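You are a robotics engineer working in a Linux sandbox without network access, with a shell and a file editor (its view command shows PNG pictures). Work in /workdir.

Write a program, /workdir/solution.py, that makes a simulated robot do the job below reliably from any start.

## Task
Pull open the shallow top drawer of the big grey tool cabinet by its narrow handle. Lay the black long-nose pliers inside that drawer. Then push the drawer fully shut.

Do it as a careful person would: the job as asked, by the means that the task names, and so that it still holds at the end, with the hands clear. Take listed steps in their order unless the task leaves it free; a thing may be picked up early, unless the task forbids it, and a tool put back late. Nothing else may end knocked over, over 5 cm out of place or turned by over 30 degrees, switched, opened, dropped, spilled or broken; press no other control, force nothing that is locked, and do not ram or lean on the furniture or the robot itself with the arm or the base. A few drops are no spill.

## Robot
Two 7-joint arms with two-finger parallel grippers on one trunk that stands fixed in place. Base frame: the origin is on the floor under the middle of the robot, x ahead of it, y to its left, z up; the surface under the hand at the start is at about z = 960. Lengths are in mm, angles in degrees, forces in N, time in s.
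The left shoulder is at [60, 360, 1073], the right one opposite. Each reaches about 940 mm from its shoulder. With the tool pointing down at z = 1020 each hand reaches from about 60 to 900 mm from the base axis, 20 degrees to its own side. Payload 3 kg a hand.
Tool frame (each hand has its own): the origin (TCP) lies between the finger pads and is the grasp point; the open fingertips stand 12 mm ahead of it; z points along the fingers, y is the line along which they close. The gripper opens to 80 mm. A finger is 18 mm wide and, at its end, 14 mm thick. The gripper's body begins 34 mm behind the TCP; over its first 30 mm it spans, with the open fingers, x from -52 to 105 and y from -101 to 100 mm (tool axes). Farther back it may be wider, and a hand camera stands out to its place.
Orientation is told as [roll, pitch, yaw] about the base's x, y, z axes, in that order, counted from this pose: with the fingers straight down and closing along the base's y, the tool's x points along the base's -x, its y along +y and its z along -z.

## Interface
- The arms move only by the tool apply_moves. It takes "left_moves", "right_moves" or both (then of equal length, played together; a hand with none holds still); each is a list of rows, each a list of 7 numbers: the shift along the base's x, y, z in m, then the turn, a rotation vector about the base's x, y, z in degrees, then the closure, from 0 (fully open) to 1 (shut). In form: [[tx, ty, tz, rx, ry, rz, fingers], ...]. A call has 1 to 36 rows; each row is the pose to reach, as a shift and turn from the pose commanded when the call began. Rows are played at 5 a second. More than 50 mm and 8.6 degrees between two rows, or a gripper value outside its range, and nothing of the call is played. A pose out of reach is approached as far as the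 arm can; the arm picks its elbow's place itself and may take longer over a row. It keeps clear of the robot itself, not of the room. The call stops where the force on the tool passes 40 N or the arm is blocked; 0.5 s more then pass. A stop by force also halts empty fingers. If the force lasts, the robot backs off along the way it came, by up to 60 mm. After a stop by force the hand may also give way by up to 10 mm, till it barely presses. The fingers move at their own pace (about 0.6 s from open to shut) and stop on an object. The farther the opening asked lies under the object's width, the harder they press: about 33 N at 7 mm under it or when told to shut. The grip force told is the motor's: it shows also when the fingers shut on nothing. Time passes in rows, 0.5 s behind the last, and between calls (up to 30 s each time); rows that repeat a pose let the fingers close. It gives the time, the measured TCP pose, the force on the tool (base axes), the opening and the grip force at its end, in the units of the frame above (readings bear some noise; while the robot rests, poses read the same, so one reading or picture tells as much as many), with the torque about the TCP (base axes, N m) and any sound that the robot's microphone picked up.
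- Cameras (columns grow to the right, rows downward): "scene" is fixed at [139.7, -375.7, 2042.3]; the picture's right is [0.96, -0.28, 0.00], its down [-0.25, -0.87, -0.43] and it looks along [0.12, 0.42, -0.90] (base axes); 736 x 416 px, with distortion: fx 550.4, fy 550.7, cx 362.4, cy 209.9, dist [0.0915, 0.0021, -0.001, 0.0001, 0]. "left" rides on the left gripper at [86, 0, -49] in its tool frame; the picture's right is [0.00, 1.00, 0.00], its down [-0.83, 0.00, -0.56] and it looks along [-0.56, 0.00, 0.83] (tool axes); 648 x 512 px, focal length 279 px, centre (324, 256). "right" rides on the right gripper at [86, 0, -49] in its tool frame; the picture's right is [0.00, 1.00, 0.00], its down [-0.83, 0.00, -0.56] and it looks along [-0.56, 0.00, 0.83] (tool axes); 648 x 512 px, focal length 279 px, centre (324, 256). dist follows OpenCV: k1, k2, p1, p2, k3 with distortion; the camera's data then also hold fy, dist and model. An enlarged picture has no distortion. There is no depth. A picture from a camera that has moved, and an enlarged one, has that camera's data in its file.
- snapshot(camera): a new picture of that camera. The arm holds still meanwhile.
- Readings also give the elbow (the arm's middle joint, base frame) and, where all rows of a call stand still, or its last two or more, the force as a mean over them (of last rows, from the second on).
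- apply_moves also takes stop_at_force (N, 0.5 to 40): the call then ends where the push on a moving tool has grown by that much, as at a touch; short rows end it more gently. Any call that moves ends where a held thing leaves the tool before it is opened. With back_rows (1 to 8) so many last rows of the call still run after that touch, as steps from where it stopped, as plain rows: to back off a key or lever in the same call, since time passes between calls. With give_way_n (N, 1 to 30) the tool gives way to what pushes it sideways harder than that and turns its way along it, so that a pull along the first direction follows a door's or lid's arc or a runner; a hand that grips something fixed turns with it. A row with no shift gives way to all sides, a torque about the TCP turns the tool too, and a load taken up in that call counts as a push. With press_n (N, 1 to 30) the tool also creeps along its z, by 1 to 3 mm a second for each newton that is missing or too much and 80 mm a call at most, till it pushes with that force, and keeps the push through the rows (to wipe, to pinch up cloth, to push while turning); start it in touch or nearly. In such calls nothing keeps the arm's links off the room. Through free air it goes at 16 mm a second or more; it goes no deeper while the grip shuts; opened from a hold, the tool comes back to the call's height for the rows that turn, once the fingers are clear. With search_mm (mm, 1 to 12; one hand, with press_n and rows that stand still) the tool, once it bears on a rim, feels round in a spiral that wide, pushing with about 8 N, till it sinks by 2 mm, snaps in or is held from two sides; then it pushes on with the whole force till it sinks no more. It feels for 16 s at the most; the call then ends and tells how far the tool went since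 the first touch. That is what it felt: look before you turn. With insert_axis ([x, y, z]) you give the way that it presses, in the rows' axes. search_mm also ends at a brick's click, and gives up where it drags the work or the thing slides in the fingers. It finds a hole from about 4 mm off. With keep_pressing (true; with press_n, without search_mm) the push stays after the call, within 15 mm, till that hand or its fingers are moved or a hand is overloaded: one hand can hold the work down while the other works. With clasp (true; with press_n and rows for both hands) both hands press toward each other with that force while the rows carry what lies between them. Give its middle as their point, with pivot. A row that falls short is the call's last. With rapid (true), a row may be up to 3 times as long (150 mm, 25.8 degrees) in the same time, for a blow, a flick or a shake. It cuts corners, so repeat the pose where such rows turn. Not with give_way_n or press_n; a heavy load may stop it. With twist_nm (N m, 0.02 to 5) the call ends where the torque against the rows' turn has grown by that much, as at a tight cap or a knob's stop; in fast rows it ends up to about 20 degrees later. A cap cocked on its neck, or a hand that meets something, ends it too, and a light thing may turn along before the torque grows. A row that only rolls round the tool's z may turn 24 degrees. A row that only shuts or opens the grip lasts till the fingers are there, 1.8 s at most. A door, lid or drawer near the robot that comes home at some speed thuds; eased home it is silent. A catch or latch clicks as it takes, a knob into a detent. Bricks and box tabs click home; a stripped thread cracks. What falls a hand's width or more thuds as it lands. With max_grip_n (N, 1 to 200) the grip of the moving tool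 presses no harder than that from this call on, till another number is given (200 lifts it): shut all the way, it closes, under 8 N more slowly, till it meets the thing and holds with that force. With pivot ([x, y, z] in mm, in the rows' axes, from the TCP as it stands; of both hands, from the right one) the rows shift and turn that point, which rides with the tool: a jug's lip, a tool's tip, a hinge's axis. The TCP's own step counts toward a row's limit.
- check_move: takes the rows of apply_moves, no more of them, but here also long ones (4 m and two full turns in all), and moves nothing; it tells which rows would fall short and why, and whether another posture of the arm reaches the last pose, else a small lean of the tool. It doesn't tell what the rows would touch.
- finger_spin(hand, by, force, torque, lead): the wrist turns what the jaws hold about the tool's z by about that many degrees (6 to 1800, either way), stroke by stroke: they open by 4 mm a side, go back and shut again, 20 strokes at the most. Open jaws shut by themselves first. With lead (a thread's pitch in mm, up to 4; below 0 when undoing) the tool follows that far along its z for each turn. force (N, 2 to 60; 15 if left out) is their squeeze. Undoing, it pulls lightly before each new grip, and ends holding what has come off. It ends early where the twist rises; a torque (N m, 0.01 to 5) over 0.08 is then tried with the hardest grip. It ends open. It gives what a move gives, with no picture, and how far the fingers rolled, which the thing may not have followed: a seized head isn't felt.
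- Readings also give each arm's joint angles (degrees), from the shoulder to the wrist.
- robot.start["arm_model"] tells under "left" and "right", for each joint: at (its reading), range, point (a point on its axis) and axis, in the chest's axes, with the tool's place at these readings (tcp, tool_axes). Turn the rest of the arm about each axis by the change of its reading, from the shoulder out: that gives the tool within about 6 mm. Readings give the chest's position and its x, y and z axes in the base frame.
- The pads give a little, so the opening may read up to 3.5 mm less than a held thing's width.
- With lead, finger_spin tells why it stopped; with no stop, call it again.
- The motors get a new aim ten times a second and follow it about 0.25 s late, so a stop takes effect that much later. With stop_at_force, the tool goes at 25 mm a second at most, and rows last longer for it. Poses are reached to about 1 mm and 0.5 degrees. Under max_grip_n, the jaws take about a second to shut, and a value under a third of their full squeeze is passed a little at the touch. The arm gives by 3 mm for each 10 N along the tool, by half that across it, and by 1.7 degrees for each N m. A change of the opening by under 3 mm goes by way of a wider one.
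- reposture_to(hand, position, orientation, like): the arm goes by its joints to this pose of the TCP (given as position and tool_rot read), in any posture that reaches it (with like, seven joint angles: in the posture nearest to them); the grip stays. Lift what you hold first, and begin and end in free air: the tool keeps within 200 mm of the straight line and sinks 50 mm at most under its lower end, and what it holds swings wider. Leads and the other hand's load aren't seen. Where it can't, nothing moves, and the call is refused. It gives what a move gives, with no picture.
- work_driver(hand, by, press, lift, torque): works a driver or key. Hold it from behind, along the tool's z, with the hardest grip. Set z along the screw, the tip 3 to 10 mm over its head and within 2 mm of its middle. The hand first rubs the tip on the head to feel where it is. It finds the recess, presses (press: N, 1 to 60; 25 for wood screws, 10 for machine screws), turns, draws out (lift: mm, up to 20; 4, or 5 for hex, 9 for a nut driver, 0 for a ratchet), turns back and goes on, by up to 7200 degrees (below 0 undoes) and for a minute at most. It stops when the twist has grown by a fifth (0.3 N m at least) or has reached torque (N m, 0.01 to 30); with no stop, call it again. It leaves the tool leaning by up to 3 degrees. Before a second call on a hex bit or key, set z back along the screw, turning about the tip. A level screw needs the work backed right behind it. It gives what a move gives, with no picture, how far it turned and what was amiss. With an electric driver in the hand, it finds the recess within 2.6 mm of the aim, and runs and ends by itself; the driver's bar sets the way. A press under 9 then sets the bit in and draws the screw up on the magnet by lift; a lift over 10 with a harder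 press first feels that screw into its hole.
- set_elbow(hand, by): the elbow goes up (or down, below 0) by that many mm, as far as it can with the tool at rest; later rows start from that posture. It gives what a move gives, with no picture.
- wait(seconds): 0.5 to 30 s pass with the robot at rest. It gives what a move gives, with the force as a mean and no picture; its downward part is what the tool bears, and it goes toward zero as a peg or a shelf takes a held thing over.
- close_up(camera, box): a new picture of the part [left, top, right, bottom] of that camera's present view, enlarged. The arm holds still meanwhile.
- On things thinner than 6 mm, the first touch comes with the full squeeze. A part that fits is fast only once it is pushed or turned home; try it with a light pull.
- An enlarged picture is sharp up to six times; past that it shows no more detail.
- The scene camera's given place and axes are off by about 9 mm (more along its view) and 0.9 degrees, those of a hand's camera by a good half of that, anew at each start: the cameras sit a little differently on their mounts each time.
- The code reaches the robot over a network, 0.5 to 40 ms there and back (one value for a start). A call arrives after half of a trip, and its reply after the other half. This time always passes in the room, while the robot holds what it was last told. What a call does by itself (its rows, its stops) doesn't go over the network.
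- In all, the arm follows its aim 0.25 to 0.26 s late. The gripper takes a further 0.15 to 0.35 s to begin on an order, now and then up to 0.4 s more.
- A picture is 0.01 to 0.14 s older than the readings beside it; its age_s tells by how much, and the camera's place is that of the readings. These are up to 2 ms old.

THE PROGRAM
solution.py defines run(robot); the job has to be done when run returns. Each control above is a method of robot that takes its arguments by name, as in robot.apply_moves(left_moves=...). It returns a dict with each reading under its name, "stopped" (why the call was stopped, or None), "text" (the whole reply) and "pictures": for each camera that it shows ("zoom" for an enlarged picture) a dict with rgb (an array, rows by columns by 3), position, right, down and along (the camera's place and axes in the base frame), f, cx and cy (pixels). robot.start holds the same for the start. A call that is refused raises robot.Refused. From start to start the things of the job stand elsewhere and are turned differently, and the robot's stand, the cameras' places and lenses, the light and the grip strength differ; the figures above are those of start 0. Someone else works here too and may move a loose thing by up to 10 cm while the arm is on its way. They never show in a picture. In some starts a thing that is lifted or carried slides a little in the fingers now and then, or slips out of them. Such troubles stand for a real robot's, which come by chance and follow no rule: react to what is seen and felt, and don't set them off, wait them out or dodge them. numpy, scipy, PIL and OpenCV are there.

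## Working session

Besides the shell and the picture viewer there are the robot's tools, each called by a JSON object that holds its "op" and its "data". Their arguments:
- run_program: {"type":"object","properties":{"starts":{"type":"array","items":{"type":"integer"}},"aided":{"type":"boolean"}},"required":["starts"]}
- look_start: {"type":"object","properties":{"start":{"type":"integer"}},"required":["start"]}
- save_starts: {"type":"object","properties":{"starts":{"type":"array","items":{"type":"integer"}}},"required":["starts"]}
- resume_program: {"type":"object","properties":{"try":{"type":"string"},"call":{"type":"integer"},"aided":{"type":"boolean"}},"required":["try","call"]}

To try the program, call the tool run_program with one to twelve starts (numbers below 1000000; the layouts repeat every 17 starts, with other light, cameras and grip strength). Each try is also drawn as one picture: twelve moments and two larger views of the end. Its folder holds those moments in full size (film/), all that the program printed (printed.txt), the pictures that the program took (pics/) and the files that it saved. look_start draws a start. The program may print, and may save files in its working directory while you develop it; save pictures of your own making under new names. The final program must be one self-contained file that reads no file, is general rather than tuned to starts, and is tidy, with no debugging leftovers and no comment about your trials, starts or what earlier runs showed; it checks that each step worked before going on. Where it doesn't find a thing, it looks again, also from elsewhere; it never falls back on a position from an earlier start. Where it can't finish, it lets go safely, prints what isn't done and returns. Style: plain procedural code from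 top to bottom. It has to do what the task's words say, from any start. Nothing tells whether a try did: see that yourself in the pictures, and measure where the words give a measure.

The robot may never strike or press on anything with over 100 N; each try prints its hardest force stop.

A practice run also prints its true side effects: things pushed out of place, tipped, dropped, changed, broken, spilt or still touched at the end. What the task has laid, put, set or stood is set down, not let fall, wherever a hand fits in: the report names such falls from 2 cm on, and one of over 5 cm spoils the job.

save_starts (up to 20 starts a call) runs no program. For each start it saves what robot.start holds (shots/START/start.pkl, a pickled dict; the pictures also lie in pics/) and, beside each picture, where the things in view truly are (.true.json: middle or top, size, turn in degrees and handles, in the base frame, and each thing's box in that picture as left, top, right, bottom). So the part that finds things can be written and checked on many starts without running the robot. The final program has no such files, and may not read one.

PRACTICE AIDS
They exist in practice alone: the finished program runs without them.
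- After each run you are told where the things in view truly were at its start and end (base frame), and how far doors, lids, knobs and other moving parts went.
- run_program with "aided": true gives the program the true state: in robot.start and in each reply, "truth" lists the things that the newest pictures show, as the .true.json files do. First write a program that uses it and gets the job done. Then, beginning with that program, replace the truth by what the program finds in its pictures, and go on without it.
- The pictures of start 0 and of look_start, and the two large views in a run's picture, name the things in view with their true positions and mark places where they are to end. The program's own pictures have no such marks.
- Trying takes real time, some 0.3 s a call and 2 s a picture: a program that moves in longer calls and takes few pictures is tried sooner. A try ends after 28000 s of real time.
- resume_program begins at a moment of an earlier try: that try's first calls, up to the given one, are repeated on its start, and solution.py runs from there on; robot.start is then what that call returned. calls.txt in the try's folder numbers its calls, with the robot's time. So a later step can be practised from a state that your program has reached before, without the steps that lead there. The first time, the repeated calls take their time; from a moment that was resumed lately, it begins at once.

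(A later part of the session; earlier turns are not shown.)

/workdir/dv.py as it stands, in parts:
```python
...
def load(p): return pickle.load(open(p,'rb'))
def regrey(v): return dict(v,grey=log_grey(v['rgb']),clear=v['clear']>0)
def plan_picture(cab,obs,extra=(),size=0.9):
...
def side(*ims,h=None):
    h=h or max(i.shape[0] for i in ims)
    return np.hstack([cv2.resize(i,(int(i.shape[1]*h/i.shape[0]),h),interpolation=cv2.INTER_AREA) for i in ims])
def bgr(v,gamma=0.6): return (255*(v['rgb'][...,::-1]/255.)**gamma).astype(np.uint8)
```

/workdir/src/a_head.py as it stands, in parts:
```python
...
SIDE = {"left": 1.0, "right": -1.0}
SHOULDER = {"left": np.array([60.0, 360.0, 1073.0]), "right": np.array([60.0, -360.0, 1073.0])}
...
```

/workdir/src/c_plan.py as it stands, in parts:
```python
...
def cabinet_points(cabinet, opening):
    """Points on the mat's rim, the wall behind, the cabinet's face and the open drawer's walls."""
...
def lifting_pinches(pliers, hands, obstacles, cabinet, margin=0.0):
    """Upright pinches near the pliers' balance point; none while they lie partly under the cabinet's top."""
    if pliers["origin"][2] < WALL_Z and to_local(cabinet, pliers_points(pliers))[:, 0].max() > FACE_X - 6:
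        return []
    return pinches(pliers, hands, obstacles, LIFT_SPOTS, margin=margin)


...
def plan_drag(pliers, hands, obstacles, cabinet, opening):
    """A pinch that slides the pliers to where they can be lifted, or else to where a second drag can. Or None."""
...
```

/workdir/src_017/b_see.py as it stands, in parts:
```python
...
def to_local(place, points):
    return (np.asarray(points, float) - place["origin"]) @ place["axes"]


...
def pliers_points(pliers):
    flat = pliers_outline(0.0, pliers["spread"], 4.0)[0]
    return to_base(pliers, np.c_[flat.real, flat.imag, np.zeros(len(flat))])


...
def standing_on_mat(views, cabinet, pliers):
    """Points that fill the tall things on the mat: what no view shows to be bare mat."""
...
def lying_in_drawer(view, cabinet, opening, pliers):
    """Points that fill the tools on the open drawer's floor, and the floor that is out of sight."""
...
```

```bash
cd /workdir && cat src/d_job.py; cat src/z_dev.py; cat build.sh ev.sh lg.sh
```

```text
# ---------------------------------------------------------------- moving and looking

def pose(bot, hand):
    position, angles = np.array(bot["now"][hand + "_position"]), np.array(bot["now"][hand + "_tool_rot"])
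    angles[2] = unwrap_yaw(hand, position, angles[2])
    return position, angles


def finger_gap(bot, hand):
    return bot["now"][hand + "_finger_gap"]


def play(bot, hand, rows, **options):
    """Plays rows of shift (mm) and turn with the present closure; tells why they stopped, if they did."""
    rows = [[*(float(v) / 1000 for v in shift), *map(float, turn), bot["closure"][hand]] for shift, turn in rows]
    bot["now"] = bot["robot"].apply_moves(**{hand + "_moves": rows}, **options)
    return bot["now"]["stopped"]


def set_fingers(bot, hand, gap, rows=1, force=FULL_GRIP):
    bot["closure"][hand] = float(np.clip(1 - gap / FULL_GAP, 0, 1))
    play(bot, hand, [(np.zeros(3), np.zeros(3))] * rows, max_grip_n=force)


def slide(bot, hand, shift, step, **options):
    """Shifts the tool from where it is told to be, by `step` a row."""
    count = max(1, int(np.ceil(np.linalg.norm(shift) / step)))
    for done in range(0, count, 36):
        rows = [(np.multiply(shift, (k + 1) / count), np.zeros(3)) for k in range(min(36, count - done))]
        if play(bot, hand, rows, **options):
            return True
    return False


def rows_from(path):
    first, axes = path[0][0], tool_axes(path[0][1])
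    return [(position - first, Rotation.from_matrix(tool_axes(angles) @ axes.T).as_rotvec(degrees=True))
            for position, angles in path[1:]]


def move(bot, hand, *poses, step=40.0):
    """Moves through the poses in free air; tells whether the last one was reached."""
    path = path_poses(pose(bot, hand), poses, step)
    for first in range(0, len(path) - 1, 21):
        part = path[first:first + 22]
        stopped = play(bot, hand, rows_from(part))
        position, angles = pose(bot, hand)
        if stopped or np.linalg.norm(position - part[-1][0]) > 8 or np.abs(wrap(angles - part[-1][1])).max() > 5:
            return False
    return True


def travel(bot, hand, *poses, step=40.0):
    if not move(bot, hand, *poses, step=step):
        raise RuntimeError(f"the {hand} hand did not get to {np.round(poses[-1][0])}")


def rise(bot, hand, z=HIGH_Z):
    position = pose(bot, hand)[0]
    if position[2] < z - 5:
        slide(bot, hand, [0, 0, z - position[2]], 30.0)


def swing(bot, hand, position, angles):
    """Goes up, and then over everything toward this pose, never quite stretching the arm."""
    rise(bot, hand)
    path = path_poses(pose(bot, hand), [(within_reach(hand, position, angles), angles)], 38.0)[1:]
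    return move(bot, hand, *[(within_reach(hand, *step), step[1]) for step in path], step=44.0)


def rest(bot, hand):
    """Takes the hand up and out of the other's way, with its elbow above the arm."""
    place = np.array([400.0, 360.0 * SIDE[hand], 1350.0])
    position, angles = pose(bot, hand)
    if np.linalg.norm(position - place) > 20 or np.abs(angles).max() > 30:
        swing(bot, hand, place, np.zeros(3))
    straighten_arm(bot, hand)


def straighten_arm(bot, hand):
    """High in free air, brings an arm whose elbow has swung aside back to its upright posture."""
    if abs(bot["now"][hand + "_joint angles"][2]) > 45:
        position, angles = pose(bot, hand)
        try:
            bot["now"] = bot["robot"].reposture_to(hand=hand, position=position.tolist(), orientation=wrap(angles).tolist(),
                                                   like=bot["robot"].start[hand + "_joint angles"])
        except bot["robot"].Refused:
            bot["now"] = bot["robot"].set_elbow(hand=hand, by=150)


def look(bot, hand):
    picture = bot["robot"].snapshot(camera=hand)["pictures"][hand]
    state = (*pose(bot, hand), finger_gap(bot, hand))
    if hand not in bot["camera"]:
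        bot["camera"][hand] = camera_error(picture, *state)[0]
    return make_view(picture, bot["camera"][hand], *state)


def look_from(bot, hand, position, pitch=0.0, yaw=0.0):
    bot["closure"][hand] = 0.0
    swing(bot, hand, np.array(position, float), np.array([0.0, pitch, yaw]))
    return look(bot, hand)


def nearest_hand(bot, point):
    return min(SIDE, key=lambda hand: np.linalg.norm(point - SHOULDER[hand]) + np.linalg.norm(point - pose(bot, hand)[0]) / 2)


# ---------------------------------------------------------------- the cabinet and its drawer

def survey(bot):
    """Finds the cabinet, and roughly the pliers. The pitch sets the pads against the light wall."""
    views = []
    for x, left_y, right_y in ((400, 50, -360), (330, 300, -100), (520, 150, -360)):
        spots = {"left": [x, left_y, 1350], "right": [x, right_y, 1350]}
        order = sorted(SIDE, key=lambda hand: -SIDE[hand] * (spots[hand][1] - pose(bot, hand)[0][1]))
        views += [look_from(bot, hand, spots[hand], -15.0) for hand in order]
        cabinet = find_cabinet(views)
        if cabinet is not None:
            pliers = max((search_mat(view, cabinet) for view in views), key=lambda found: found["score"])
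            return cabinet, pliers["origin"] if pliers["score"] > 0.45 else to_base(cabinet, [260, 0, MAT_Z])
    raise RuntimeError("the tool cabinet was not found")


def handle_approach(cabinet):
    """The hand for the handle, its place along the handle and its level pose, fingers closing upright.

    The arm comes across from its own side, which leaves its wrist room in front of the trunk.
    """
    hand = "left" if cabinet["origin"][1] < 0 else "right"
    wanted = to_local(cabinet, [cabinet["origin"][0], -120 * SIDE[hand], 0])[1]
    y = float(np.clip(wanted, 35 - HANDLE_HALF, HANDLE_HALF - 35))
    slant = float(np.clip((y - wanted) / 4, -22, 22))
    tip = 12 * np.cos(np.radians(slant)) + 9 * abs(np.sin(np.radians(slant)))
    return {"hand": hand, "y": y, "tip": tip, "angles": np.array([90 * SIDE[hand], 0, cabinet["yaw"] + slant - 90 * SIDE[hand]])}


def handle_way(cabinet, grip, opening):
    """Poses from high above the drawer down to just in front of its handle."""
    y, inward = grip["y"], 30 * SIDE[grip["hand"]]
    spots = [(-95, y + inward, 1130), (min(-opening - 25, -70), y, 1060), (-opening - 36, y, 1000), (-opening - 36, y, HANDLE_Z)]
    return [(to_base(cabinet, spot), grip["angles"]) for spot in spots]


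def go_to_handle(bot, cabinet, grip, opening):
    hand = grip["hand"]
    rest(bot, other_hand(hand))
    swing(bot, hand, *turning_pose(cabinet, hand))
    straighten_arm(bot, hand)
    bot["closure"][hand] = 1.0
    travel(bot, hand, *handle_way(cabinet, grip, opening))


def leave_handle(bot, cabinet, grip, opening):
    hand = grip["hand"]
    travel(bot, hand, *handle_way(cabinet, grip, opening)[::-1], turning_pose(cabinet, hand))
    straighten_arm(bot, hand)


def turning_pose(cabinet, hand):
    return np.array([cabinet["origin"][0] - 40, 50 * SIDE[hand], 1250.0]), np.zeros(3)


def other_hand(hand):
    return "right" if hand == "left" else "left"


def handle_x(bot, cabinet, grip):
    """Where the handle's face is in the cabinet's frame, if the fingertips are on it."""
    return to_local(cabinet, pose(bot, grip["hand"])[0])[0] + grip["tip"]


def touch_handle(bot, cabinet, grip, limit):
    """Feels forward with shut fingers; tells where the handle's face is."""
    distance = limit - handle_x(bot, cabinet, grip)
    if not slide(bot, grip["hand"], cabinet["axes"][:, 0] * distance, 2.0, stop_at_force=3):
        raise RuntimeError("the drawer's handle was not felt where it was seen")
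    return handle_x(bot, cabinet, grip)


def open_drawer(bot, cabinet, grip):
    """Pinches the handle and pulls; tells how far the drawer is open. Sets the cabinet's frame by touch."""
    hand, inward = grip["hand"], cabinet["axes"][:, 0]
    go_to_handle(bot, cabinet, grip, 0.0)
    cabinet["origin"] = cabinet["origin"] + inward * touch_handle(bot, cabinet, grip, 16.0)
    wanted, opening = min(290.0, cabinet["origin"][0] - 180.0), 0.0
    for _ in range(4):
        slide(bot, hand, -10 * inward, 10.0)
        set_fingers(bot, hand, 62)
        target = to_base(cabinet, [3 - opening, grip["y"], HANDLE_Z])
        slide(bot, hand, target - pose(bot, hand)[0], 5.0, stop_at_force=8)
        set_fingers(bot, hand, 0, 3)
        start = to_local(cabinet, pose(bot, hand)[0])[0]
        if abs(finger_gap(bot, hand) - LIP_HEIGHT) < 5 and not slide(bot, hand, -20 * inward, 4.0, give_way_n=6):
            slide(bot, hand, (opening + 20 - wanted) * inward, 14.0, give_way_n=6)
        held = abs(finger_gap(bot, hand) - LIP_HEIGHT) < 5
        opening += start - to_local(cabinet, pose(bot, hand)[0])[0]
        set_fingers(bot, hand, 62)
        slide(bot, hand, -36 * inward, 18.0)
        if held and opening > wanted - 25:
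            leave_handle(bot, cabinet, grip, opening)
            return opening
        set_fingers(bot, hand, 0)
        opening = -touch_handle(bot, cabinet, grip, 16.0)
    slide(bot, hand, -30 * inward, 15.0)
    raise RuntimeError("the drawer would not come open")


def shut_drawer(bot, cabinet, grip, opening):
    """Pushes the handle home with shut fingers, and feels again whether it stays there."""
    hand, inward = grip["hand"], cabinet["axes"][:, 0]
    go_to_handle(bot, cabinet, grip, opening)
    opening = -touch_handle(bot, cabinet, grip, 16.0)
    for force in (20, 28, 35):
        if opening > 45:
            slide(bot, hand, 12 * inward, 4.0)
            slide(bot, hand, (opening - 12 - 30) * inward, 12.0)
        slide(bot, hand, (12 - handle_x(bot, cabinet, grip)) * inward, 2.0, stop_at_force=force)
        slide(bot, hand, -14 * inward, 7.0)
        opening = -touch_handle(bot, cabinet, grip, 16.0)
        if opening < 1.5:
            break
    slide(bot, hand, -20 * inward, 10.0)
    leave_handle(bot, cabinet, grip, max(opening, 0.0))
    if opening >= 1.5:
        raise RuntimeError(f"the drawer stays {opening:.0f} mm open")


# ---------------------------------------------------------------- the pliers

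def search_mat(view, cabinet):
    return search_pliers(view, cabinet, (MAT_FRONT, MAT_BACK), (-MAT_HALF, MAT_HALF), MAT_Z + PLIERS_MIDDLE)


def search_drawer(view, cabinet, opening):
    return search_pliers(view, cabinet, (INSIDE_X - opening, FACE_X + 60), (-INSIDE_HALF, INSIDE_HALF), FLOOR_Z + PLIERS_MIDDLE)


def look_into_drawer(bot, hand, cabinet, opening, y):
    return look_from(bot, hand, to_base(cabinet, [INSIDE_X + 170 - opening, np.clip(y, -200, 200), 1150]), 10.0)


def find_pliers(bot, cabinet, opening, hint):
    """Looks at the drawer and the mat, first around the hint. Gives the pliers, the looking hand and its views."""
    for spot in [hint] + [to_base(cabinet, [x, y, MAT_Z]) for x, y in ((200, 220), (330, 60), (200, -150))]:
        hand = nearest_hand(bot, spot)
        rest(bot, other_hand(hand))
        x, y, _ = to_local(cabinet, spot)
        inside = look_into_drawer(bot, hand, cabinet, opening, y - 110 * SIDE[hand] if x > 0 else y)
        far = within_reach(hand, to_base(cabinet, [max(x, 150) + 90, y + 20 * SIDE[hand], 1190]), np.zeros(3))
        views = [look_from(bot, hand, place) for place in (far - [180, 90 * SIDE[hand], 0], far)]
        sightings = [search_mat(view, cabinet) for view in views] + [search_drawer(inside, cabinet, opening)]
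        pliers = max(sightings, key=lambda found: found["score"])
        if pliers["score"] > PLIERS_SEEN:
            return pliers, hand, [inside] + views
    raise RuntimeError("the pliers were not found")


def in_the_way(views, cabinet, opening, pliers):
    return np.vstack([cabinet_points(cabinet, opening), standing_on_mat(views, cabinet, pliers),
                      lying_in_drawer(views[0], cabinet, opening, pliers)])


def choose_pinch(bot, hand, views, pliers, cabinet, opening, barred):
    """A pinch that lifts the pliers or else drags them, and the obstacles. Where room is short, it takes more looks."""
    hands = [side for side in (hand, other_hand(hand)) if abs(to_local(cabinet, SHOULDER[side])[1]) < 700]
    obstacles = in_the_way(views, cabinet, opening, pliers)
    options = lifting_pinches(pliers, hands, np.vstack([obstacles, *barred]), cabinet)
    if not options and pliers["origin"][2] > WALL_Z:
        y = to_local(cabinet, pliers["origin"])[1]
        beside = look_from(bot, hand, to_base(cabinet, [270, y - 190 * np.sign(y), 1230]), 8.0)
        behind = look_from(bot, hand, to_base(cabinet, [300, y - 60 * np.sign(y), 1170]), 15.0, -160.0 * SIDE[hand])
        obstacles = in_the_way(views + [beside, behind], cabinet, opening, pliers)
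        options = lifting_pinches(pliers, hands, np.vstack([obstacles, *barred]), cabinet)
    return options[0] if options else plan_drag(pliers, hands, np.vstack([obstacles, *barred]), cabinet, opening), obstacles


def search_near(view, pliers):
    return search_pliers(view, pliers, (-24, 24), (-24, 24), 0.0, range(-24, 16, 3))


def feel_down(bot, hand, z):
    """Lowers the tool gently to a touch, at most to 6 mm under z; tells how far above z it touched, or None."""
    for lowest, step in ((z + 12, 5.0), (z - 6, 2.0)):
        drop = pose(bot, hand)[0][2] - lowest
        if drop > 0 and slide(bot, hand, [0, 0, -drop], step, stop_at_force=3):
            return pose(bot, hand)[0][2] - z
    return None


def still_there(bot, hand, pliers):
    """The pliers as the hand sees them now, or None if they are not about where they were."""
    seen = search_near(look(bot, hand), pliers)
    moved = np.linalg.norm(seen["origin"] - pliers["origin"]) > 18 or abs(wrap(seen["yaw"] - pliers["yaw"])) > 6
    return None if moved or seen["score"] < PLIERS_SEEN else seen


def take_pliers(bot, pinch, pliers):
    """Goes over the pliers, looks again and pinches them. Gives their pose as pinched, or None."""
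    hand, angles, spot = pinch["hand"], pinch["angles"], pinch["how"][0]
    rest(bot, other_hand(hand))
    bot["closure"][hand] = 0.0
    if not (swing(bot, hand, np.append(pinch["position"][:2], HIGH_Z), angles)
            and move(bot, hand, (pinch["position"] + [0, 0, 75], angles))):
        return None
    pliers = still_there(bot, hand, pliers)
    if pliers is None:
        return None
    position, angles = pinch_pose(pliers, hand, *pinch["how"])
    bot["closure"][hand] = 1 - pinch["gap"] / FULL_GAP
    if not move(bot, hand, (position + [0, 0, 45], angles), step=8.0):
        return None
    slide(bot, hand, np.append((position - pose(bot, hand)[0])[:2], -10.0), 10.0)
    touch = feel_down(bot, hand, position[2])
    if touch is None or abs(touch) > 3.5 or still_there(bot, hand, pliers) is None:
        return None
    set_fingers(bot, hand, 0, 3, GENTLE_GRIP if spot[0] > NOSE_X else FULL_GRIP)
    if abs(finger_gap(bot, hand) - spot[3]) > (9 + abs(pinch["how"][3]) / 3 if "goal" in pinch else 4.5):
        set_fingers(bot, hand, pinch["gap"])
        return None
    bot["holding"] = hand
    return pliers if spot[1] else dict(pliers, spread=0.0)


def holds(bot, hand):
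    return finger_gap(bot, hand) > 3 and "left the tool" not in bot["now"]["text"]


def let_go(bot, hand):
    set_fingers(bot, hand, min(finger_gap(bot, hand) + 14, FULL_GAP))
    bot["holding"] = None
    slide(bot, hand, [0, 0, 30], 10.0)


def lay_in_drawer(bot, hand, pliers, cabinet, opening, obstacles):
    """Carries the pinched pliers to a free place in the drawer; tells whether they were set down there."""
    start, angles = pose(bot, hand)
    gap, tried, touches = finger_gap(bot, hand) + 14, [], []
    for _ in range(3):
        laying = plan_laying(hand, start, angles, gap, pliers, cabinet, opening, obstacles, tried)
        if laying is None:
            break
        goal, turned = laying
        if tried:
            way = [(np.append(tried[-1][:2], goal[2] + 50), pose(bot, hand)[1]), (goal + [0, 0, 50], turned)]
        else:
            way = plan_carry(hand, start, angles, pliers, laying, cabinet, obstacles)
        corners = [way[0], *way, way[-1]]
        arrived = move(bot, hand, *corners, (goal + [0, 0, 42], turned), step=32.0)
        if holds(bot, hand) and not arrived:
            raise RuntimeError("the pliers did not get over their place in the drawer")
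        touch = feel_down(bot, hand, goal[2]) if holds(bot, hand) else None
        if not holds(bot, hand):
            return False
        # A touch as high as at another place means that the pliers hang low, not that a tool lies under them.
        if touch is not None and (touch < 8 or any(abs(touch - other) < 2 and touch < 16 for other in touches)):
            let_go(bot, hand)
            return True
        tried.append(goal)
        touches += [] if touch is None else [touch]
    raise RuntimeError("no free place for the pliers was found in the drawer")


def drag_pliers(bot, pinch):
    hand = pinch["hand"]
    start, angles = pose(bot, hand)
    position, turned = drag_end(pinch, pinch["goal"])
    move(bot, hand, (start + [0, 0, 1.5], angles), (np.append(position[:2], start[2] + 1.5), turned), step=12.0)
    let_go(bot, hand)


def stow_pliers(bot, cabinet, opening, hint):
    """Fetches the pliers from wherever they are until they are seen lying in the drawer."""
    barred, tries_inside = [], 0
    for _ in range(20):
        pliers, hand, views = find_pliers(bot, cabinet, opening, hint)
        if np.linalg.norm(pliers["origin"] - hint) > 15:
            barred = []
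        hint, inside = pliers["origin"], pliers["origin"][2] < WALL_Z
        tries_inside += inside
        pinch, obstacles = choose_pinch(bot, hand, views, pliers, cabinet, opening, barred)
        if inside and (pinch is None or tries_inside > 4):
            print("The pliers lie in the drawer as they slipped in; the hand could not lay them anew.")
            return
        if pinch is None and not barred:
            raise RuntimeError("the hand has no room to take the pliers")
        pliers = pinch and take_pliers(bot, pinch, pliers)
        if pliers is None:
            barred = barred + [finger_places(pinch)] if pinch else []
        elif "goal" in pinch:
            drag_pliers(bot, pinch)
            hint, barred = pinch["goal"]["origin"], []
        else:
            hand = pinch["hand"]
            laid = lay_in_drawer(bot, hand, pliers, cabinet, opening, obstacles)
            hint, barred, bot["holding"] = pose(bot, hand)[0], [], None
            if not laid:
                print("The pliers slipped out of the fingers; looking for them.")
                continue
            view = look_into_drawer(bot, hand, cabinet, opening, to_local(cabinet, hint)[1])
            if search_drawer(view, cabinet, opening)["score"] > PLIERS_SEEN:
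                return
    raise RuntimeError("the pliers could not be brought into the drawer")


def stand_down(bot):
    """Sets down what is held, opens the hands and takes them up and away."""
    hand = bot["holding"]
    if hand is not None and holds(bot, hand) and feel_down(bot, hand, FLOOR_Z + 12) is not None:
        let_go(bot, hand)
    for hand in SIDE:
        position, angles = pose(bot, hand)
        if abs(angles[0]) > 45 and position[2] < RIM_Z:
            set_fingers(bot, hand, 62)
            slide(bot, hand, -30 * tool_axes(angles)[:, 2], 15.0)
        rest(bot, hand)


def run(robot):
    bot = {"robot": robot, "now": robot.start, "closure": {"left": 0.0, "right": 0.0}, "camera": {}, "holding": None}
    to_do = ["open the top drawer", "lay the pliers in it", "shut the drawer"]
    try:
        cabinet, hint = survey(bot)
        grip = handle_approach(cabinet)
        opening = open_drawer(bot, cabinet, grip)
        to_do.pop(0)
        stow_pliers(bot, cabinet, opening, hint)
        to_do.pop(0)
        shut_drawer(bot, cabinet, grip, opening)
        print("Done: the pliers lie in the top drawer and it is shut.")
    except (RuntimeError, robot.Refused) as trouble:
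        print(f"Stopped because {trouble}. Not done: {', '.join(to_do)}.")
        try:
            stand_down(bot)
        except robot.Refused as refusal:
            print(f"The hands could not be taken clear: {refusal}")


import pickle as _pk
_log = open("log.txt", "w")
np.set_printoptions(suppress=True, precision=1, linewidth=200)
_depth = [0]
def _fmt(v):
        if "robot" in v: return "bot"
        if "rgb" in v: return "view"
        return "{" + ", ".join(f"{k}:{_fmt(x)}" for k, x in v.items() if k not in ("axes", "held")) + "}"
    if isinstance(v, np.ndarray): return str(v) if v.size < 8 else f"arr{v.shape}"
    if isinstance(v, (list, tuple)): return "[" + ", ".join(_fmt(x) for x in v[:3 if v and isinstance(v[0], dict) else 5]) + "]"
    if isinstance(v, float): return f"{v:.2f}"
    return str(v)
def _trace(name, dump=False):
    f = globals()[name]
    def g(*a, **k):
        _depth[0] += 1
        try: r = f(*a, **k)
        finally: _depth[0] -= 1
        if not (name == "lifting_pinches" and len(a) > 4):
            print("  " * _depth[0] + f"*{name} -> {_fmt(r)}", file=_log, flush=True)
        if dump:
            _n[0] += 1
            strip = lambda v: {k: x for k, x in v.items() if k != "grey"} if isinstance(v, dict) else [strip(x) for x in v] if isinstance(v, list) else v
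            _pk.dump(([strip(x) for x in a], r), open(f"{_n[0]:02d}_{name}.pkl", "wb"))
        return r
    globals()[name] = g
_n = [0]
for _x in ("camera_error", "search_mat", "search_drawer", "search_near", "lifting_pinches", "plan_drag", "plan_laying", "plan_carry",
           "touch_handle", "open_drawer", "feel_down", "take_pliers", "lay_in_drawer", "find_pliers"):
    _trace(_x)
for _x in ("find_cabinet", "standing_on_mat", "lying_in_drawer"):
    _trace(_x, True)
_play = play
def play(bot, hand, rows, **o):
    r = _play(bot, hand, rows, **o); n = bot["now"]
    extra = [l for l in n["text"].split("\n") if not l.startswith(("left_", "right_", "chest", "time", "left joints", "right joints"))]
    print(f"      {n['time']} {hand[0]} n{len(rows)} {n[hand+'_position']} {n[hand+'_tool_rot']} F{n[hand+'_wrist_force']} g{n[hand+'_finger_gap']} q{np.round(n[hand+'_joint angles']).astype(int)} {[e[:150] for e in extra] or ''}", file=_log, flush=True)
    return r
_look = look
def look(bot, hand):
    rb = bot["robot"]
    class W:
        def snapshot(s, camera):
            r = rb.snapshot(camera=camera)
            t = {x["name"]: x for x in r.get("truth", [])}
            if "long-nose pliers" in t:
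                p = t["long-nose pliers"]; h = t.get("pliers handle", {})
                print(f"  #truth {p['centre']} yaw {p['yaw']} tilt {p['tilt']} pivot {h.get('pivot')} open {h.get('now')}", file=_log)
            return r
    return _look(dict(bot, robot=W()), hand)
cd /workdir; cat src/a_head.py src/b_see.py src/c_plan.py src/d_job.py > solution.py
[ "$1" = dev ] && cat src/z_dev.py >> solution.py
mkdir -p /tmp/chk && cd /tmp/chk && python3 -c "import runpy; runpy.run_path('/workdir/solution.py')" && (python3 -m pyflakes /workdir/solution.py 2>/dev/null; echo built)
#!/bin/bash
# ev.sh run: the pliers phase in brief
./lg.sh $1 400 | sed -n '/open_drawer/,/touch_handle/p' | grep -e '\*' -e 'held thing' -e truth -e 'reach' -e 'stops so far' -e blocked -e 'would meet' | grep -v -e plan_carry -e 'lifting_pinches -> \[\]' | awk '/#truth/{if($0==l)next; l=$0} {print}' | sed -e 's/, {cost.*//' -e 's/origin://' -e 's/, arr.*//' -e 's/, \[view.*//' -e 's/  */ /g' -e 's/position:\[[^]]*\], //' | cut -c1-${2:-170}
#!/bin/bash
# lg.sh run [from-pattern]: condensed log
grep -v -e 'search_mat' -e 'search_drawer' -e 'standing_on' -e 'lying_in' -e crossing runs/$1/log.txt | sed -e 's/ q\[[^]]*\]//' -e 's/the force on the tool changed by as much as was asked.*/TOUCH/' -e 's/; the commanded pose.*//' | cut -c1-${2:-170}
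```

```bash
cd /workdir && ls runs | tail -15 && ./ev.sh 021_start109 190 | head -80
```

```text
019_start59
020_start18
020_start35
021_start109
021_start110
021_start111
021_start112
021_start113
021_start114
021_start115
021_start116
021_start117
021_start118
021_start4
021_start5
*open_drawer -> 288.00
 #truth [804.0, 106.0, 966.0] yaw 14.0 tilt 0 pivot [838.0, 124.0, 960.0] open -0.0
*find_pliers -> [{[842.3 121.5 966.5], yaw:13.76, spread:0.00, score:0.84}, left
*plan_drag -> {cost:4.48, hand:right, how:[[-58, -20.50, 8, 14, 0.30], 180, 26, 0], gap:24, angles:[ 0. 26. 201.8], goal:{[827.3 106.5 966.5], yaw:13.76, spread:0.00, score:0.84}}
 *search_near -> {[839.1 123.2 966.5], yaw:14.25, spread:0.74, score:0.86}
 *feel_down -> 0.27
 *search_near -> {[839.7 123.4 966.5], yaw:6.80, spread:16.38, score:0.67}
*take_pliers -> None
*find_pliers -> [{[842.6 124.8 966.5], yaw:14.17, spread:1.34, score:0.77}, right
*plan_drag -> {cost:1.14, hand:left, how:[[-88, -22.30, -2, 14, 0.30], 180, 0, 0], gap:34, angles:[ 0. 0. -167.2], goal:{[827.6 94.8 966.5], yaw:14.17, spread:1.34, score:0.77}}
 *search_near -> {[837.9 124.1 966.5], yaw:14.43, spread:0.70, score:0.82}
 *feel_down -> 0.40
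 *search_near -> {[838.9 123.7 966.5], yaw:6.50, spread:15.99, score:0.69}
*take_pliers -> None
*find_pliers -> [{[842.8 120.8 966.5], yaw:13.38, spread:0.59, score:0.85}, left
*plan_drag -> None
*find_pliers -> [{[842.6 121.2 966.5], yaw:13.39, spread:0.73, score:0.84}, left
*plan_drag -> {cost:4.48, hand:right, how:[[-58, -20.50, 8, 14, 0.30], 180, 26, 0], gap:24, angles:[ 0. 26. 201.8], goal:{[812.6 121.2 966.5], yaw:13.39, spread:0.73, score:0.84}}
 *search_near -> {[839.3 123.1 966.5], yaw:14.30, spread:0.63, score:0.85}
 *feel_down -> 0.27
 *search_near -> {[840. 123.4 966.5], yaw:6.91, spread:15.97, score:0.67}
*take_pliers -> None
*find_pliers -> [{[842.1 124.4 966.5], yaw:14.41, spread:0.00, score:0.75}, right
*plan_drag -> {cost:1.16, hand:left, how:[[-88, -22.30, -2, 14, 0.30], 180, 0, 0], gap:28, angles:[ 0. 0. -167.6], goal:{[827.1 109.4 966.5], yaw:14.41, spread:0.00, score:0.75}}
 *search_near -> {[838.4 123.9 966.5], yaw:14.03, spread:0.53, score:0.82}
 *feel_down -> 0.70
 *search_near -> {[839.4 124.1 966.5], yaw:6.57, spread:16.17, score:0.67}
*take_pliers -> None
*find_pliers -> [{[842.7 121. 966.5], yaw:13.53, spread:0.53, score:0.84}, left
*plan_drag -> None
*find_pliers -> [{[842.1 121.4 966.5], yaw:13.71, spread:0.31, score:0.84}, left
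*plan_drag -> {cost:4.47, hand:right, how:[[-58, -20.50, 8, 14, 0.30], 180, 26, 0], gap:24, angles:[ 0. 26. 201.9], goal:{[812.1 121.4 966.5], yaw:13.71, spread:0.31, score:0.84}}
 *search_near -> {[839.8 122.6 966.5], yaw:14.04, spread:0.50, score:0.86}
 *feel_down -> 0.57
 *search_near -> {[840.3 123.8 966.5], yaw:7.01, spread:16.26, score:0.67}
*take_pliers -> None
*find_pliers -> [{[842.1 124.9 966.5], yaw:14.33, spread:1.19, score:0.79}, right
*plan_drag -> {cost:1.12, hand:left, how:[[-88, -22.30, -2, 14, 0.30], 180, 0, 0], gap:34, angles:[ 0. 0. -167.1], goal:{[827.1 94.9 966.5], yaw:14.33, spread:1.19, score:0.79}}
 *search_near -> {[838.3 124.3 966.5], yaw:14.46, spread:0.49, score:0.82}
 *feel_down -> 0.40
 *search_near -> {[838.8 123.5 966.5], yaw:6.38, spread:16.03, score:0.69}
*take_pliers -> None
*find_pliers -> [{[842.3 121.1 966.5], yaw:13.59, spread:0.00, score:0.84}, left
*plan_drag -> {cost:2.45, hand:left, how:[[-110, 20.60, 6, 14, 0.60], 0, 0, -15], gap:24, angles:[0. 0. 4.6], goal:{[858.2 76.9 966.5], yaw:-6.41, spread:0.00, score:0.84}}
 *search_near -> {[846.3 124. 966.5], yaw:13.69, spread:0.67, score:0.80}
 *feel_down -> 0.40
 *search_near -> {[833.5 122.1 966.5], yaw:13.79, spread:0.86, score:0.45}
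*take_pliers -> None
*find_pliers -> [{[842.6 121. 966.5], yaw:13.68, spread:0.78, score:0.84}, left
*plan_drag -> None
*find_pliers -> [{[842.5 121.7 966.5], yaw:13.62, spread:0.69, score:0.84}, left
*plan_drag -> {cost:4.49, hand:right, how:[[-58, -20.50, 8, 14, 0.30], 180, 26, 0], gap:24, angles:[ 0. 26. 202.], goal:{[812.5 121.7 966.5], yaw:13.62, spread:0.69, score:0.84}}
 *search_near -> {[839.4 123.3 966.5], yaw:14.09, spread:0.55, score:0.86}
 *feel_down -> 0.27
 *search_near -> {[840.2 123.7 966.5], yaw:6.91, spread:15.88, score:0.67}
*take_pliers -> None
*find_pliers -> [{[842.8 125.4 966.5], yaw:14.25, spread:1.43, score:0.78}, right
*plan_drag -> {cost:1.14, hand:left, how:[[-88, -22.30, -2, 14, 0.30], 180, 0, 0], gap:34, angles:[ 0. 0. -167.], goal:{[827.8 95.4 966.5], yaw:14.25, spread:1.43, score:0.78}}
 *search_near -> {[837.8 123.9 966.5], yaw:14.19, spread:0.67, score:0.82}
 *feel_down -> 0.40
 *search_near -> {[839. 124.1 966.5], yaw:6.65, spread:16.11, score:0.69}
*take_pliers -> None
*find_pliers -> [{[841.8 121.6 966.5], yaw:13.65, spread:0.37, score:0.84}, left
*plan_drag -> None
*find_pliers -> [{[842.8 121.3 966.5], yaw:13.57, spread:0.00, score:0.83}, left
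*plan_drag -> {cost:4.49, hand:right, how:[[-58, -20.50, 8, 14, 0.30], 180, 26, 0], gap:24, angles:[ 0. 26. 201.6], goal:{[812.8 121.3 966.5], yaw:13.57, spread:0.00, score:0.83}}
 *search_near -> {[839.4 123. 966.5], yaw:14.22, spread:0.42, score:0.85}
 *feel_down -> 0.37
 *search_near -> {[839.8 123.5 966.5], yaw:6.91, spread:15.82, score:0.66}
*take_pliers -> None
*find_pliers -> [{[843.2 125.5 966.5], yaw:14.29, spread:1.41, score:0.77}, right
*plan_drag -> {cost:1.17, hand:left, how:[[-88, -22.30, -2, 14, 0.30], 180, 0, 0], gap:34, angles:[ 0. 0. -167.], goal:{[828.2 95.5 966.5], yaw:14.29, spread:1.41, score:0.77}}
 *search_near -> {[837.9 123.7 966.5], yaw:14.51, spread:0.38, score:0.82}
 *feel_down -> 0.30
 *search_near -> {[838.9 124. 966.5], yaw:6.56, spread:16.33, score:0.72}
*take_pliers -> None
*find_pliers -> [{[842.4 121.2 966.5], yaw:13.67, spread:0.00, score:0.83}, left
*plan_drag -> {cost:2.46, hand:left, how:[[-110, 20.60, 6, 14, 0.60], 0, 0, -15], gap:24, angles:[0. 0. 4.7], goal:{[828.3 62. 966.5], yaw:-6.33, spread:0.00, score:0.83}}
 *search_near -> {[845.6 124. 966.5], yaw:13.75, spread:0.62, score:0.81}
 *feel_down -> 0.30
```

```bash
cd /workdir && ./ev.sh 021_start5 190 | head -60; ls runs/021_start5 runs/021_start5/pics | head -60; cat t8.py dv.py mc.py
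```

```text
*open_drawer -> 287.40
 #truth [706.0, 113.0, 966.0] yaw 174.0 tilt 0 pivot [668.0, 108.0, 960.0] open -0.0
*find_pliers -> [{[668.1 108.1 966.5], yaw:173.98, spread:0.00, score:0.82}, left
*plan_drag -> {cost:1.53, hand:left, how:[[-110, -20.60, -6, 14, 0.60], 180, -10, 0], gap:24, angles:[ 0. -10. -12.], goal:{[668.1 93.1 966.5], yaw:173.98, spread:0.00, score:0.82}}
 *search_near -> {[667.6 107.8 966.5], yaw:173.74, spread:0.00, score:0.72}
 *feel_down -> 0.22
 *search_near -> {[670. 110.5 966.5], yaw:171.17, spread:2.35, score:0.54}
*take_pliers -> {[667.6 107.8 966.5], yaw:173.74, spread:0.00, score:0.72}
 #truth [707.0, 97.0, 966.0] yaw 175.0 tilt 0 pivot [668.0, 92.0, 960.0] open 0.6
*find_pliers -> [{[668.5 89.3 966.5], yaw:174.55, spread:1.00, score:0.83}, left
*lifting_pinches -> [{cost:1.34, hand:left, how:[[-56, -20.20, 9, 14, 0.30], 180, 0, 0], gap:24, angles:[0. 0. 4.]}
 #truth [717.0, 69.0, 966.0] yaw 167.0 tilt 0 pivot [679.0, 69.0, 960.0] open -0.0
 *search_near -> {[672.2 86. 966.5], yaw:172.73, spread:0.00, score:0.82}
 *feel_down -> 0.30
 #truth [742.0, 11.0, 966.0] yaw 145.0 tilt 0 pivot [706.0, 25.0, 960.0] open -0.0
 *search_near -> {[699.8 63.2 966.5], yaw:164.98, spread:21.86, score:0.26}
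*take_pliers -> None
*find_pliers -> [{[706.7 22.7 966.5], yaw:145.60, spread:0.95, score:0.79}, left
*plan_drag -> None
runs/021_start5:
01_find_cabinet.pkl
02_standing_on_mat.pkl
03_lying_in_drawer.pkl
04_standing_on_mat.pkl
05_lying_in_drawer.pkl
06_standing_on_mat.pkl
07_lying_in_drawer.pkl
08_standing_on_mat.pkl
09_lying_in_drawer.pkl
10_standing_on_mat.pkl
11_lying_in_drawer.pkl
calls.txt
film
film.png
log.txt
pics
printed.txt
solution.py

runs/021_start5/pics:
000_left.json
000_left.png
000_right.json
000_right.png
000_scene.json
000_scene.png
002_right.json
002_right.png
004_left.json
004_left.png
025_left.json
025_left.png
028_left.json
028_left.png
030_left.json
030_left.png
033_left.json
033_left.png
035_left.json
035_left.png
040_left.json
040_left.png
046_left.json
046_left.png
055_left.json
055_left.png
057_left.json
057_left.png
059_left.json
059_left.png
063_left.json
063_left.png
069_left.json
069_left.png
073_left.json
073_left.png
075_left.json
075_left.png
077_left.json
from dv import *
def case(d,k=-1):
    a,m=load(sorted(glob.glob(f'runs/{d}/*_standing_on_mat.pkl'))[k]); b,l=load(sorted(glob.glob(f'runs/{d}/*_lying_in_drawer.pkl'))[k])
    view,cab,opening,pl=b
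    views=[regrey(v) for v in a[0]]
    obs=np.vstack([cabinet_points(cab,opening),standing_on_mat(views,cab,pl),lying_in_drawer(regrey(view),cab,opening,pl)])
    return views,cab,opening,pl,obs
if __name__=='__main__':
  ims=[]
  for d in sys.argv[1:]:
    views,cab,opening,pl,obs=case(d)
    hands = [side for side in SIDE if abs(to_local(cab, SHOULDER[side])[1]) < 700]
    print(d,lifting_pinches(pl,hands,obs,cab)[:1])
    t=time.time(); p=plan_drag(pl,hands,obs,cab,opening); print(time.time()-t,p)
    ex=[pliers_points(pl)]+([dragged(pl,pliers_points(pl),*p['drag'])] if p else [])
    ims.append(plan_picture(cab,obs,ex))
  cv2.imwrite('v1.png',side(*ims,h=560))
"""dev helpers: load the sources, draw obstacle maps"""
import pickle,sys,glob,time
exec(''.join(open(f'/workdir/src/{n}.py').read() for n in ('a_head','b_see','c_plan','d_job')))
np.set_printoptions(suppress=True,precision=1,linewidth=200)
def load(p): return pickle.load(open(p,'rb'))
def regrey(v): return dict(v,grey=log_grey(v['rgb']),clear=v['clear']>0)
def plan_picture(cab,obs,extra=(),size=0.9):
    im=np.full((int(820*size),int(760*size),3),255,np.uint8)
    px=lambda L:(np.c_[380-L[:,1],520-L[:,0]]*size).astype(int)
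    L=to_local(cab,obs); L=L[np.argsort(L[:,2])]; L=L[L[:,2]<1045]
    col=cv2.applyColorMap(np.clip((L[:,2]-850)/195*255,0,255).astype(np.uint8)[:,None],cv2.COLORMAP_JET)[:,0]
    for p,c in zip(px(L),col): cv2.circle(im,tuple(map(int,p)),2,tuple(map(int,c)),-1)
    for pts in extra:
        for p in px(to_local(cab,pts)): cv2.circle(im,tuple(map(int,p)),1,(0,0,0),-1)
    return im
def side(*ims,h=None):
    h=h or max(i.shape[0] for i in ims)
    return np.hstack([cv2.resize(i,(int(i.shape[1]*h/i.shape[0]),h),interpolation=cv2.INTER_AREA) for i in ims])
def bgr(v,gamma=0.6): return (255*(v['rgb'][...,::-1]/255.)**gamma).astype(np.uint8)
from dv import *
from t8 import case
import os
LAY={0:(601,-130,592,161,-180,-68),1:(601,-130,734,67,157,-224),2:(751,-480,916,-246,170,-588),3:(701,-130,820,166,9,-65),4:(751,-80,950,165,-169,-173),5:(701,-180,706,113,174,-88),6:(751,-180,744,-6,-173,-244),7:(701,-180,804,106,14,-80),8:(601,-130,703,104,147,-164),9:(751,-130,788,111,-147,-140),10:(701,-180,771,74,35,-227),11:(701,-130,681,59,74,-212),12:(701,-130,821,121,-4,-129),13:(701,-130,767,110,63,-202),14:(751,-180,716,75,-178,-190),15:(651,-130,689,154,-4,-63),16:(751,-130,732,104,22,-139)}
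if not os.path.exists('/tmp/cloud.pkl'):
    views,cab,opening,pl,obs=case('017_start5')
    pickle.dump((to_local(cab,standing_on_mat(views,cab,pl))-[0,92,0], to_local(cab,lying_in_drawer(views[0],cab,opening,pl))+[opening,0,0]),open('/tmp/cloud.pkl','wb'))
TALL,TOOLS=load('/tmp/cloud.pkl')
TOOLS=TOOLS[TOOLS[:,1]>-215]
if os.environ.get('TIGHT'):
    xs,ys=np.arange(40,480,5.),np.arange(-320,320,5.); X,Y=np.meshgrid(xs,ys,indexing='ij'); top=np.zeros(X.shape)
    top[(abs(X-124.5)<26)&(Y>-146)&(Y<45)]=1040; top[(abs(X-124.5)<16)&(Y>0)&(Y<146)]=1040
    top[(abs(X-324.5)<122)&(Y>-225)&(Y<24)]=1030; top[(abs(X-324.5)<17)&(Y>0)&(Y<125)]=1030
    TALL=columns(frame([0,0,0],0),xs,ys,top,MAT_Z)
def world(k):
    dx,yc,px,py,yaw,by=LAY[k]
    cab=frame([dx-165.5,yc,0],0); opening=min(290,cab['origin'][0]-180)
    tall=to_base(cab,TALL+[0,by-yc,0])
    obs=np.vstack([cabinet_points(cab,opening),tall,to_base(cab,TOOLS-[opening,0,0])])
    pl=dict(frame(np.array([px,py,966.5])+turn_z(yaw)@[37.5,9.5,0],yaw),spread=0.0)
    return cab,opening,obs,pl,tall
def solve(pl,cab,opening,obs):
    hands=[s for s in sorted(SIDE,key=lambda h:np.linalg.norm(pl['origin']-SHOULDER[h])) if abs(to_local(cab,SHOULDER[s])[1])<700]
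    steps=[]
    for _ in range(5):
        o=lifting_pinches(pl,hands,obs,cab)
        if o: return steps+[f"L{o[0]['hand'][0]}{o[0]['how'][0][0]}"],True
        p=plan_drag(pl,hands,obs,cab,opening)
        if p is None: return steps,False
        d=p['goal']['origin']-pl['origin']
        steps.append(f"D{p['hand'][0]}{p['how'][0][0]}{'s' if p['how'][0][1] else ''}p{p['how'][2]}k{p['how'][3]}({d[0]:.0f},{d[1]:.0f},{p['goal']['yaw']-pl['yaw']:.0f})")
        pl=p['goal']
    return steps,False
def moved(k,rng):
    cab,opening,obs,pl,tall=world(k); rooms=room_map(tall)
    while True:
        a=rng.uniform(0,6.283); r=rng.uniform(30,100); sh=np.array([r*np.cos(a),r*np.sin(a),0]); t=rng.uniform(-20,20)
        q=dict(pl,**frame(dragged(pl,pl['origin'],sh,t),pl['yaw']+t)); P=pliers_points(q); L=to_local(cab,P)
        if L[:,0].min()>MAT_FRONT and L[:,0].max()<MAT_BACK and np.abs(L[:,1]).max()<MAT_HALF and flat_room(rooms,P)>2: return q
if __name__=='__main__':
    n=int(sys.argv[1]); fails=[]
    for k in (map(int,sys.argv[2:]) if sys.argv[2:] else range(17)):
        cab,opening,obs,pl,tall=world(k); t=time.time()
        base=solve(pl,cab,opening,obs); t=time.time()-t
        rng=np.random.default_rng(k); bad=0; nd=0
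        for i in range(n):
            q=moved(k,rng); s,ok=solve(q,cab,opening,obs); nd+=len(s)-1
            if not ok: bad+=1; fails.append((k,q,s))
        print(k,base,f"{t:.1f}s fails {bad}/{n} drags {nd}",flush=True)
    pickle.dump(fails,open('/tmp/fails.pkl','wb'))
    for k,q,s in fails: print(k,q['origin'],round(q['yaw']),s)
```

```bash
cd /workdir && cat > t8.py <<'EOF'
from dv import *
def case(d,k=-1):
    a,m=load(sorted(glob.glob(f'runs/{d}/*_standing_on_mat.pkl'))[k]); b,l=load(sorted(glob.glob(f'runs/{d}/*_lying_in_drawer.pkl'))[k])
    view,cab,opening,pl=b
    views=[regrey(v) for v in a[0]]
    obs=np.vstack([cabinet_points(cab,opening),standing_on_mat(views,cab,pl),lying_in_drawer(regrey(view),cab,opening,pl)])
    return views,cab,opening,pl,obs
if __name__=='__main__':
  ims=[]
  for d in sys.argv[1:]:
    views,cab,opening,pl,obs=case(d)
    hands = [side for side in SIDE if abs(to_local(cab, SHOULDER[side])[1]) < 700]
    print(d,lifting_pinches(pl,hands,obs,cab)[:1])
    t=time.time(); p=plan_drag(pl,hands,obs,cab,opening); print(time.time()-t,p and {k:v for k,v in p.items() if k!='held'})
    ex=[pliers_points(pl)]+([pliers_points(p['goal'])] if p else [])
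    ims+=[plan_picture(cab,obs,ex),bgr(views[2])]
  cv2.imwrite('v1.png',side(*ims,h=620))
EOF
python3 t8.py 021_start5
```

```text
021_start5 []
2.7437057495117188 None
```

View /workdir/v1.png

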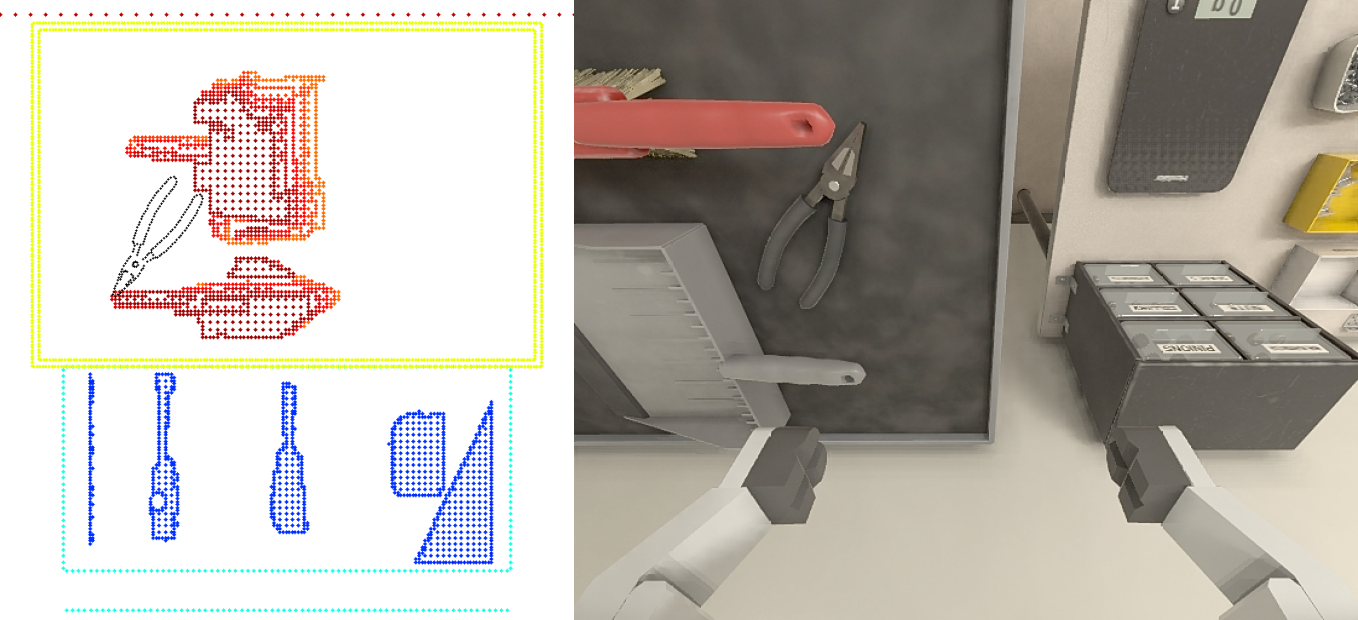

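```bash
cd /workdir && cat runs/021_start109/pics/046_*.json 2>/dev/null | head -30; ls runs/021_start109/pics | head -50 | tr '\n' ' '; echo; head -60 runs/021_start109/calls.txt | cut -c1-120; sed -n '/plan_drag/,/take_pliers/p' runs/021_start109/log.txt | head -24 | cut -c1-200
```

```text
000_left.json 000_left.png 000_right.json 000_right.png 000_scene.json 000_scene.png 002_right.json 002_right.png 004_left.json 004_left.png 026_left.json 026_left.png 029_left.json 029_left.png 031_left.json 031_left.png 034_left.json 034_left.png 036_left.json 036_left.png 044_right.json 044_right.png 050_right.json 050_right.png 056_right.json 056_right.png 058_right.json 058_right.png 060_right.json 060_right.png 063_right.json 063_right.png 066_right.json 066_right.png 073_left.json 073_left.png 078_left.json 078_left.png 083_left.json 083_left.png 086_left.json 086_left.png 088_left.json 088_left.png 091_left.json 091_left.png 093_left.json 093_left.png 096_left.json 096_left.png 
1 1.8 s apply_moves
2 1.9 s snapshot
3 3.9 s apply_moves
4 3.9 s snapshot
5 11.2 s apply_moves
6 16.0 s apply_moves
7 18.5 s apply_moves
8 21.8 s apply_moves
9 22.7 s apply_moves
10 24.0 s apply_moves
11 25.6 s apply_moves
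12 27.5 s apply_moves
13 29.2 s apply_moves
14 33.8 s apply_moves
15 35.4 s apply_moves
16 36.3 s apply_moves
17 41.0 s apply_moves
18 44.4 s apply_moves
19 45.5 s apply_moves
20 45.6 s snapshot
21 46.9 s apply_moves
22 47.0 s snapshot
23 48.9 s apply_moves
24 48.9 s snapshot
25 55.1 s apply_moves
26 55.2 s snapshot
27 60.0 s apply_moves
28 60.0 s snapshot
29 68.1 s apply_moves
30 68.8 s apply_moves
31 74.3 s apply_moves
32 77.0 s apply_moves
33 78.9 s apply_moves
34 78.9 s snapshot
35 80.7 s apply_moves
36 81.6 s apply_moves
37 83.1 s apply_moves
38 85.6 s apply_moves
39 85.6 s snapshot
40 87.8 s apply_moves
41 92.6 s apply_moves
42 94.6 s apply_moves
43 94.6 s snapshot
44 95.6 s apply_moves
45 95.6 s snapshot
46 97.6 s apply_moves
47 97.6 s snapshot
48 104.7 s apply_moves
49 104.7 s snapshot
50 110.3 s apply_moves
51 110.3 s snapshot
52 117.8 s apply_moves
53 118.5 s apply_moves
54 123.3 s apply_moves
55 124.4 s apply_moves
56 124.5 s snapshot
57 126.1 s apply_moves
58 127.1 s apply_moves
59 128.6 s apply_moves
60 130.9 s apply_moves
*plan_drag -> {cost:4.48, hand:right, how:[[-58, -20.50, 8, 14, 0.30], 180, 26, 0], gap:24, position:[790.8  87.8 974.7], angles:[  0.   26.  201.8], goal:{origin:[827.3 106.5 966.5], yaw:13.76, sprea
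      68.1 l n21 [416.3, 348.5, 1341.6] [-0.1, 0.7, -7.1] F[0.1, -0.6, 0.2] g80.0 q[-10 -30   8 108   4 103 -10] 
      68.8 l n1 [401.5, 360.1, 1349.6] [-0.1, -0.1, 0.4] F[0.6, 0.2, -0.6] g80.0 q[-12 -33   7 108   4 104  -4] 
      74.3 r n21 [651.1, -65.3, 1200.1] [-0.2, 12.9, 136.5] F[0.7, -1.0, -0.2] g80.2 q[  28   16    3   80  -13   81 -104] 
      77.0 r n10 [772.6, 77.5, 1130.0] [0.2, 26.0, -157.9] F[0.6, 0.4, -0.1] g80.2 q[  24   44   14   54  -18   58 -163] 
      78.9 r n3 [790.3, 86.3, 1051.3] [-0.2, 26.1, -158.7] F[0.3, 0.5, 0.9] g80.2 q[  25   50   14   54  -19   51 -162] 
  #truth [804.0, 106.0, 966.0] yaw 14.0 tilt 0 pivot [838.0, 124.0, 960.0] open -0.0
  *search_near -> {origin:[839.1 123.2 966.5], yaw:14.25, spread:0.74, score:0.86}
      80.7 r n4 [788.5, 89.5, 1019.0] [-0.2, 26.1, -157.2] F[0.6, -0.5, -1.2] g24.2 q[  24   51   14   57  -19   47 -162] 
      81.6 r n2 [788.6, 88.2, 1007.6] [-0.2, 26.0, -157.2] F[0.3, 0.4, 0.2] g24.2 q[  24   52   14   58  -20   46 -162] 
      83.1 r n5 [788.1, 88.3, 987.0] [-0.2, 26.1, -157.2] F[0.6, -0.7, 0.8] g24.2 q[  24   53   14   60  -20   44 -161] 
      85.6 r n10 [787.9, 89.1, 975.0] [-0.2, 26.0, -157.2] F[-0.2, 0.2, 0.3] g24.2 q[  24   54   13   60  -20   42 -161] ["stopped in row 9 (right hand): the force on the tool changed by as much as wa
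  *feel_down -> 0.27
  #truth [804.0, 106.0, 966.0] yaw 14.0 tilt 0 pivot [838.0, 124.0, 960.0] open -0.0
  *search_near -> {origin:[839.7 123.4 966.5], yaw:6.80, spread:16.38, score:0.67}
*take_pliers -> None
*plan_drag -> {cost:1.14, hand:left, how:[[-88, -22.30, -2, 14, 0.30], 180, 0, 0], gap:34, position:[763.2  80.7 972. ], angles:[   0.     0.  -167.2], goal:{origin:[827.6  94.8 966.5], yaw:14.17, spr
      117.8 r n21 [415.0, -343.3, 1340.8] [-0.2, 0.9, 7.1] F[0.4, -0.4, -0.4] g79.9 q[ 10 -30  -5 108  -3 103  -2] 
      118.5 r n1 [401.6, -359.4, 1349.3] [-0.3, 0.1, -0.1] F[0.5, -0.2, 0.3] g79.9 q[  8 -32  -5 108  -3 104   4] 
      123.3 l n21 [741.3, 89.2, 1132.0] [-0.2, -0.1, -167.3] F[-0.3, -0.2, 0.7] g80.0 q[  12   39   17   54  -11   89 -141] 
      124.4 l n3 [763.5, 81.0, 1044.9] [-0.1, 0.0, -167.1] F[-0.4, 0.3, -0.4] g80.0 q[  12   44   16   58  -12   79 -141] 
  #truth [804.0, 106.0, 966.0] yaw 14.0 tilt 0 pivot [838.0, 124.0, 960.0] open -0.0
  *search_near -> {origin:[837.9 124.1 966.5], yaw:14.43, spread:0.70, score:0.82}
      126.1 l n4 [758.2, 79.7, 1016.6] [0.3, -0.1, -167.1] F[0.5, 0.4, 0.6] g33.4 q[  11   43   17   64  -12   74 -140] 
```

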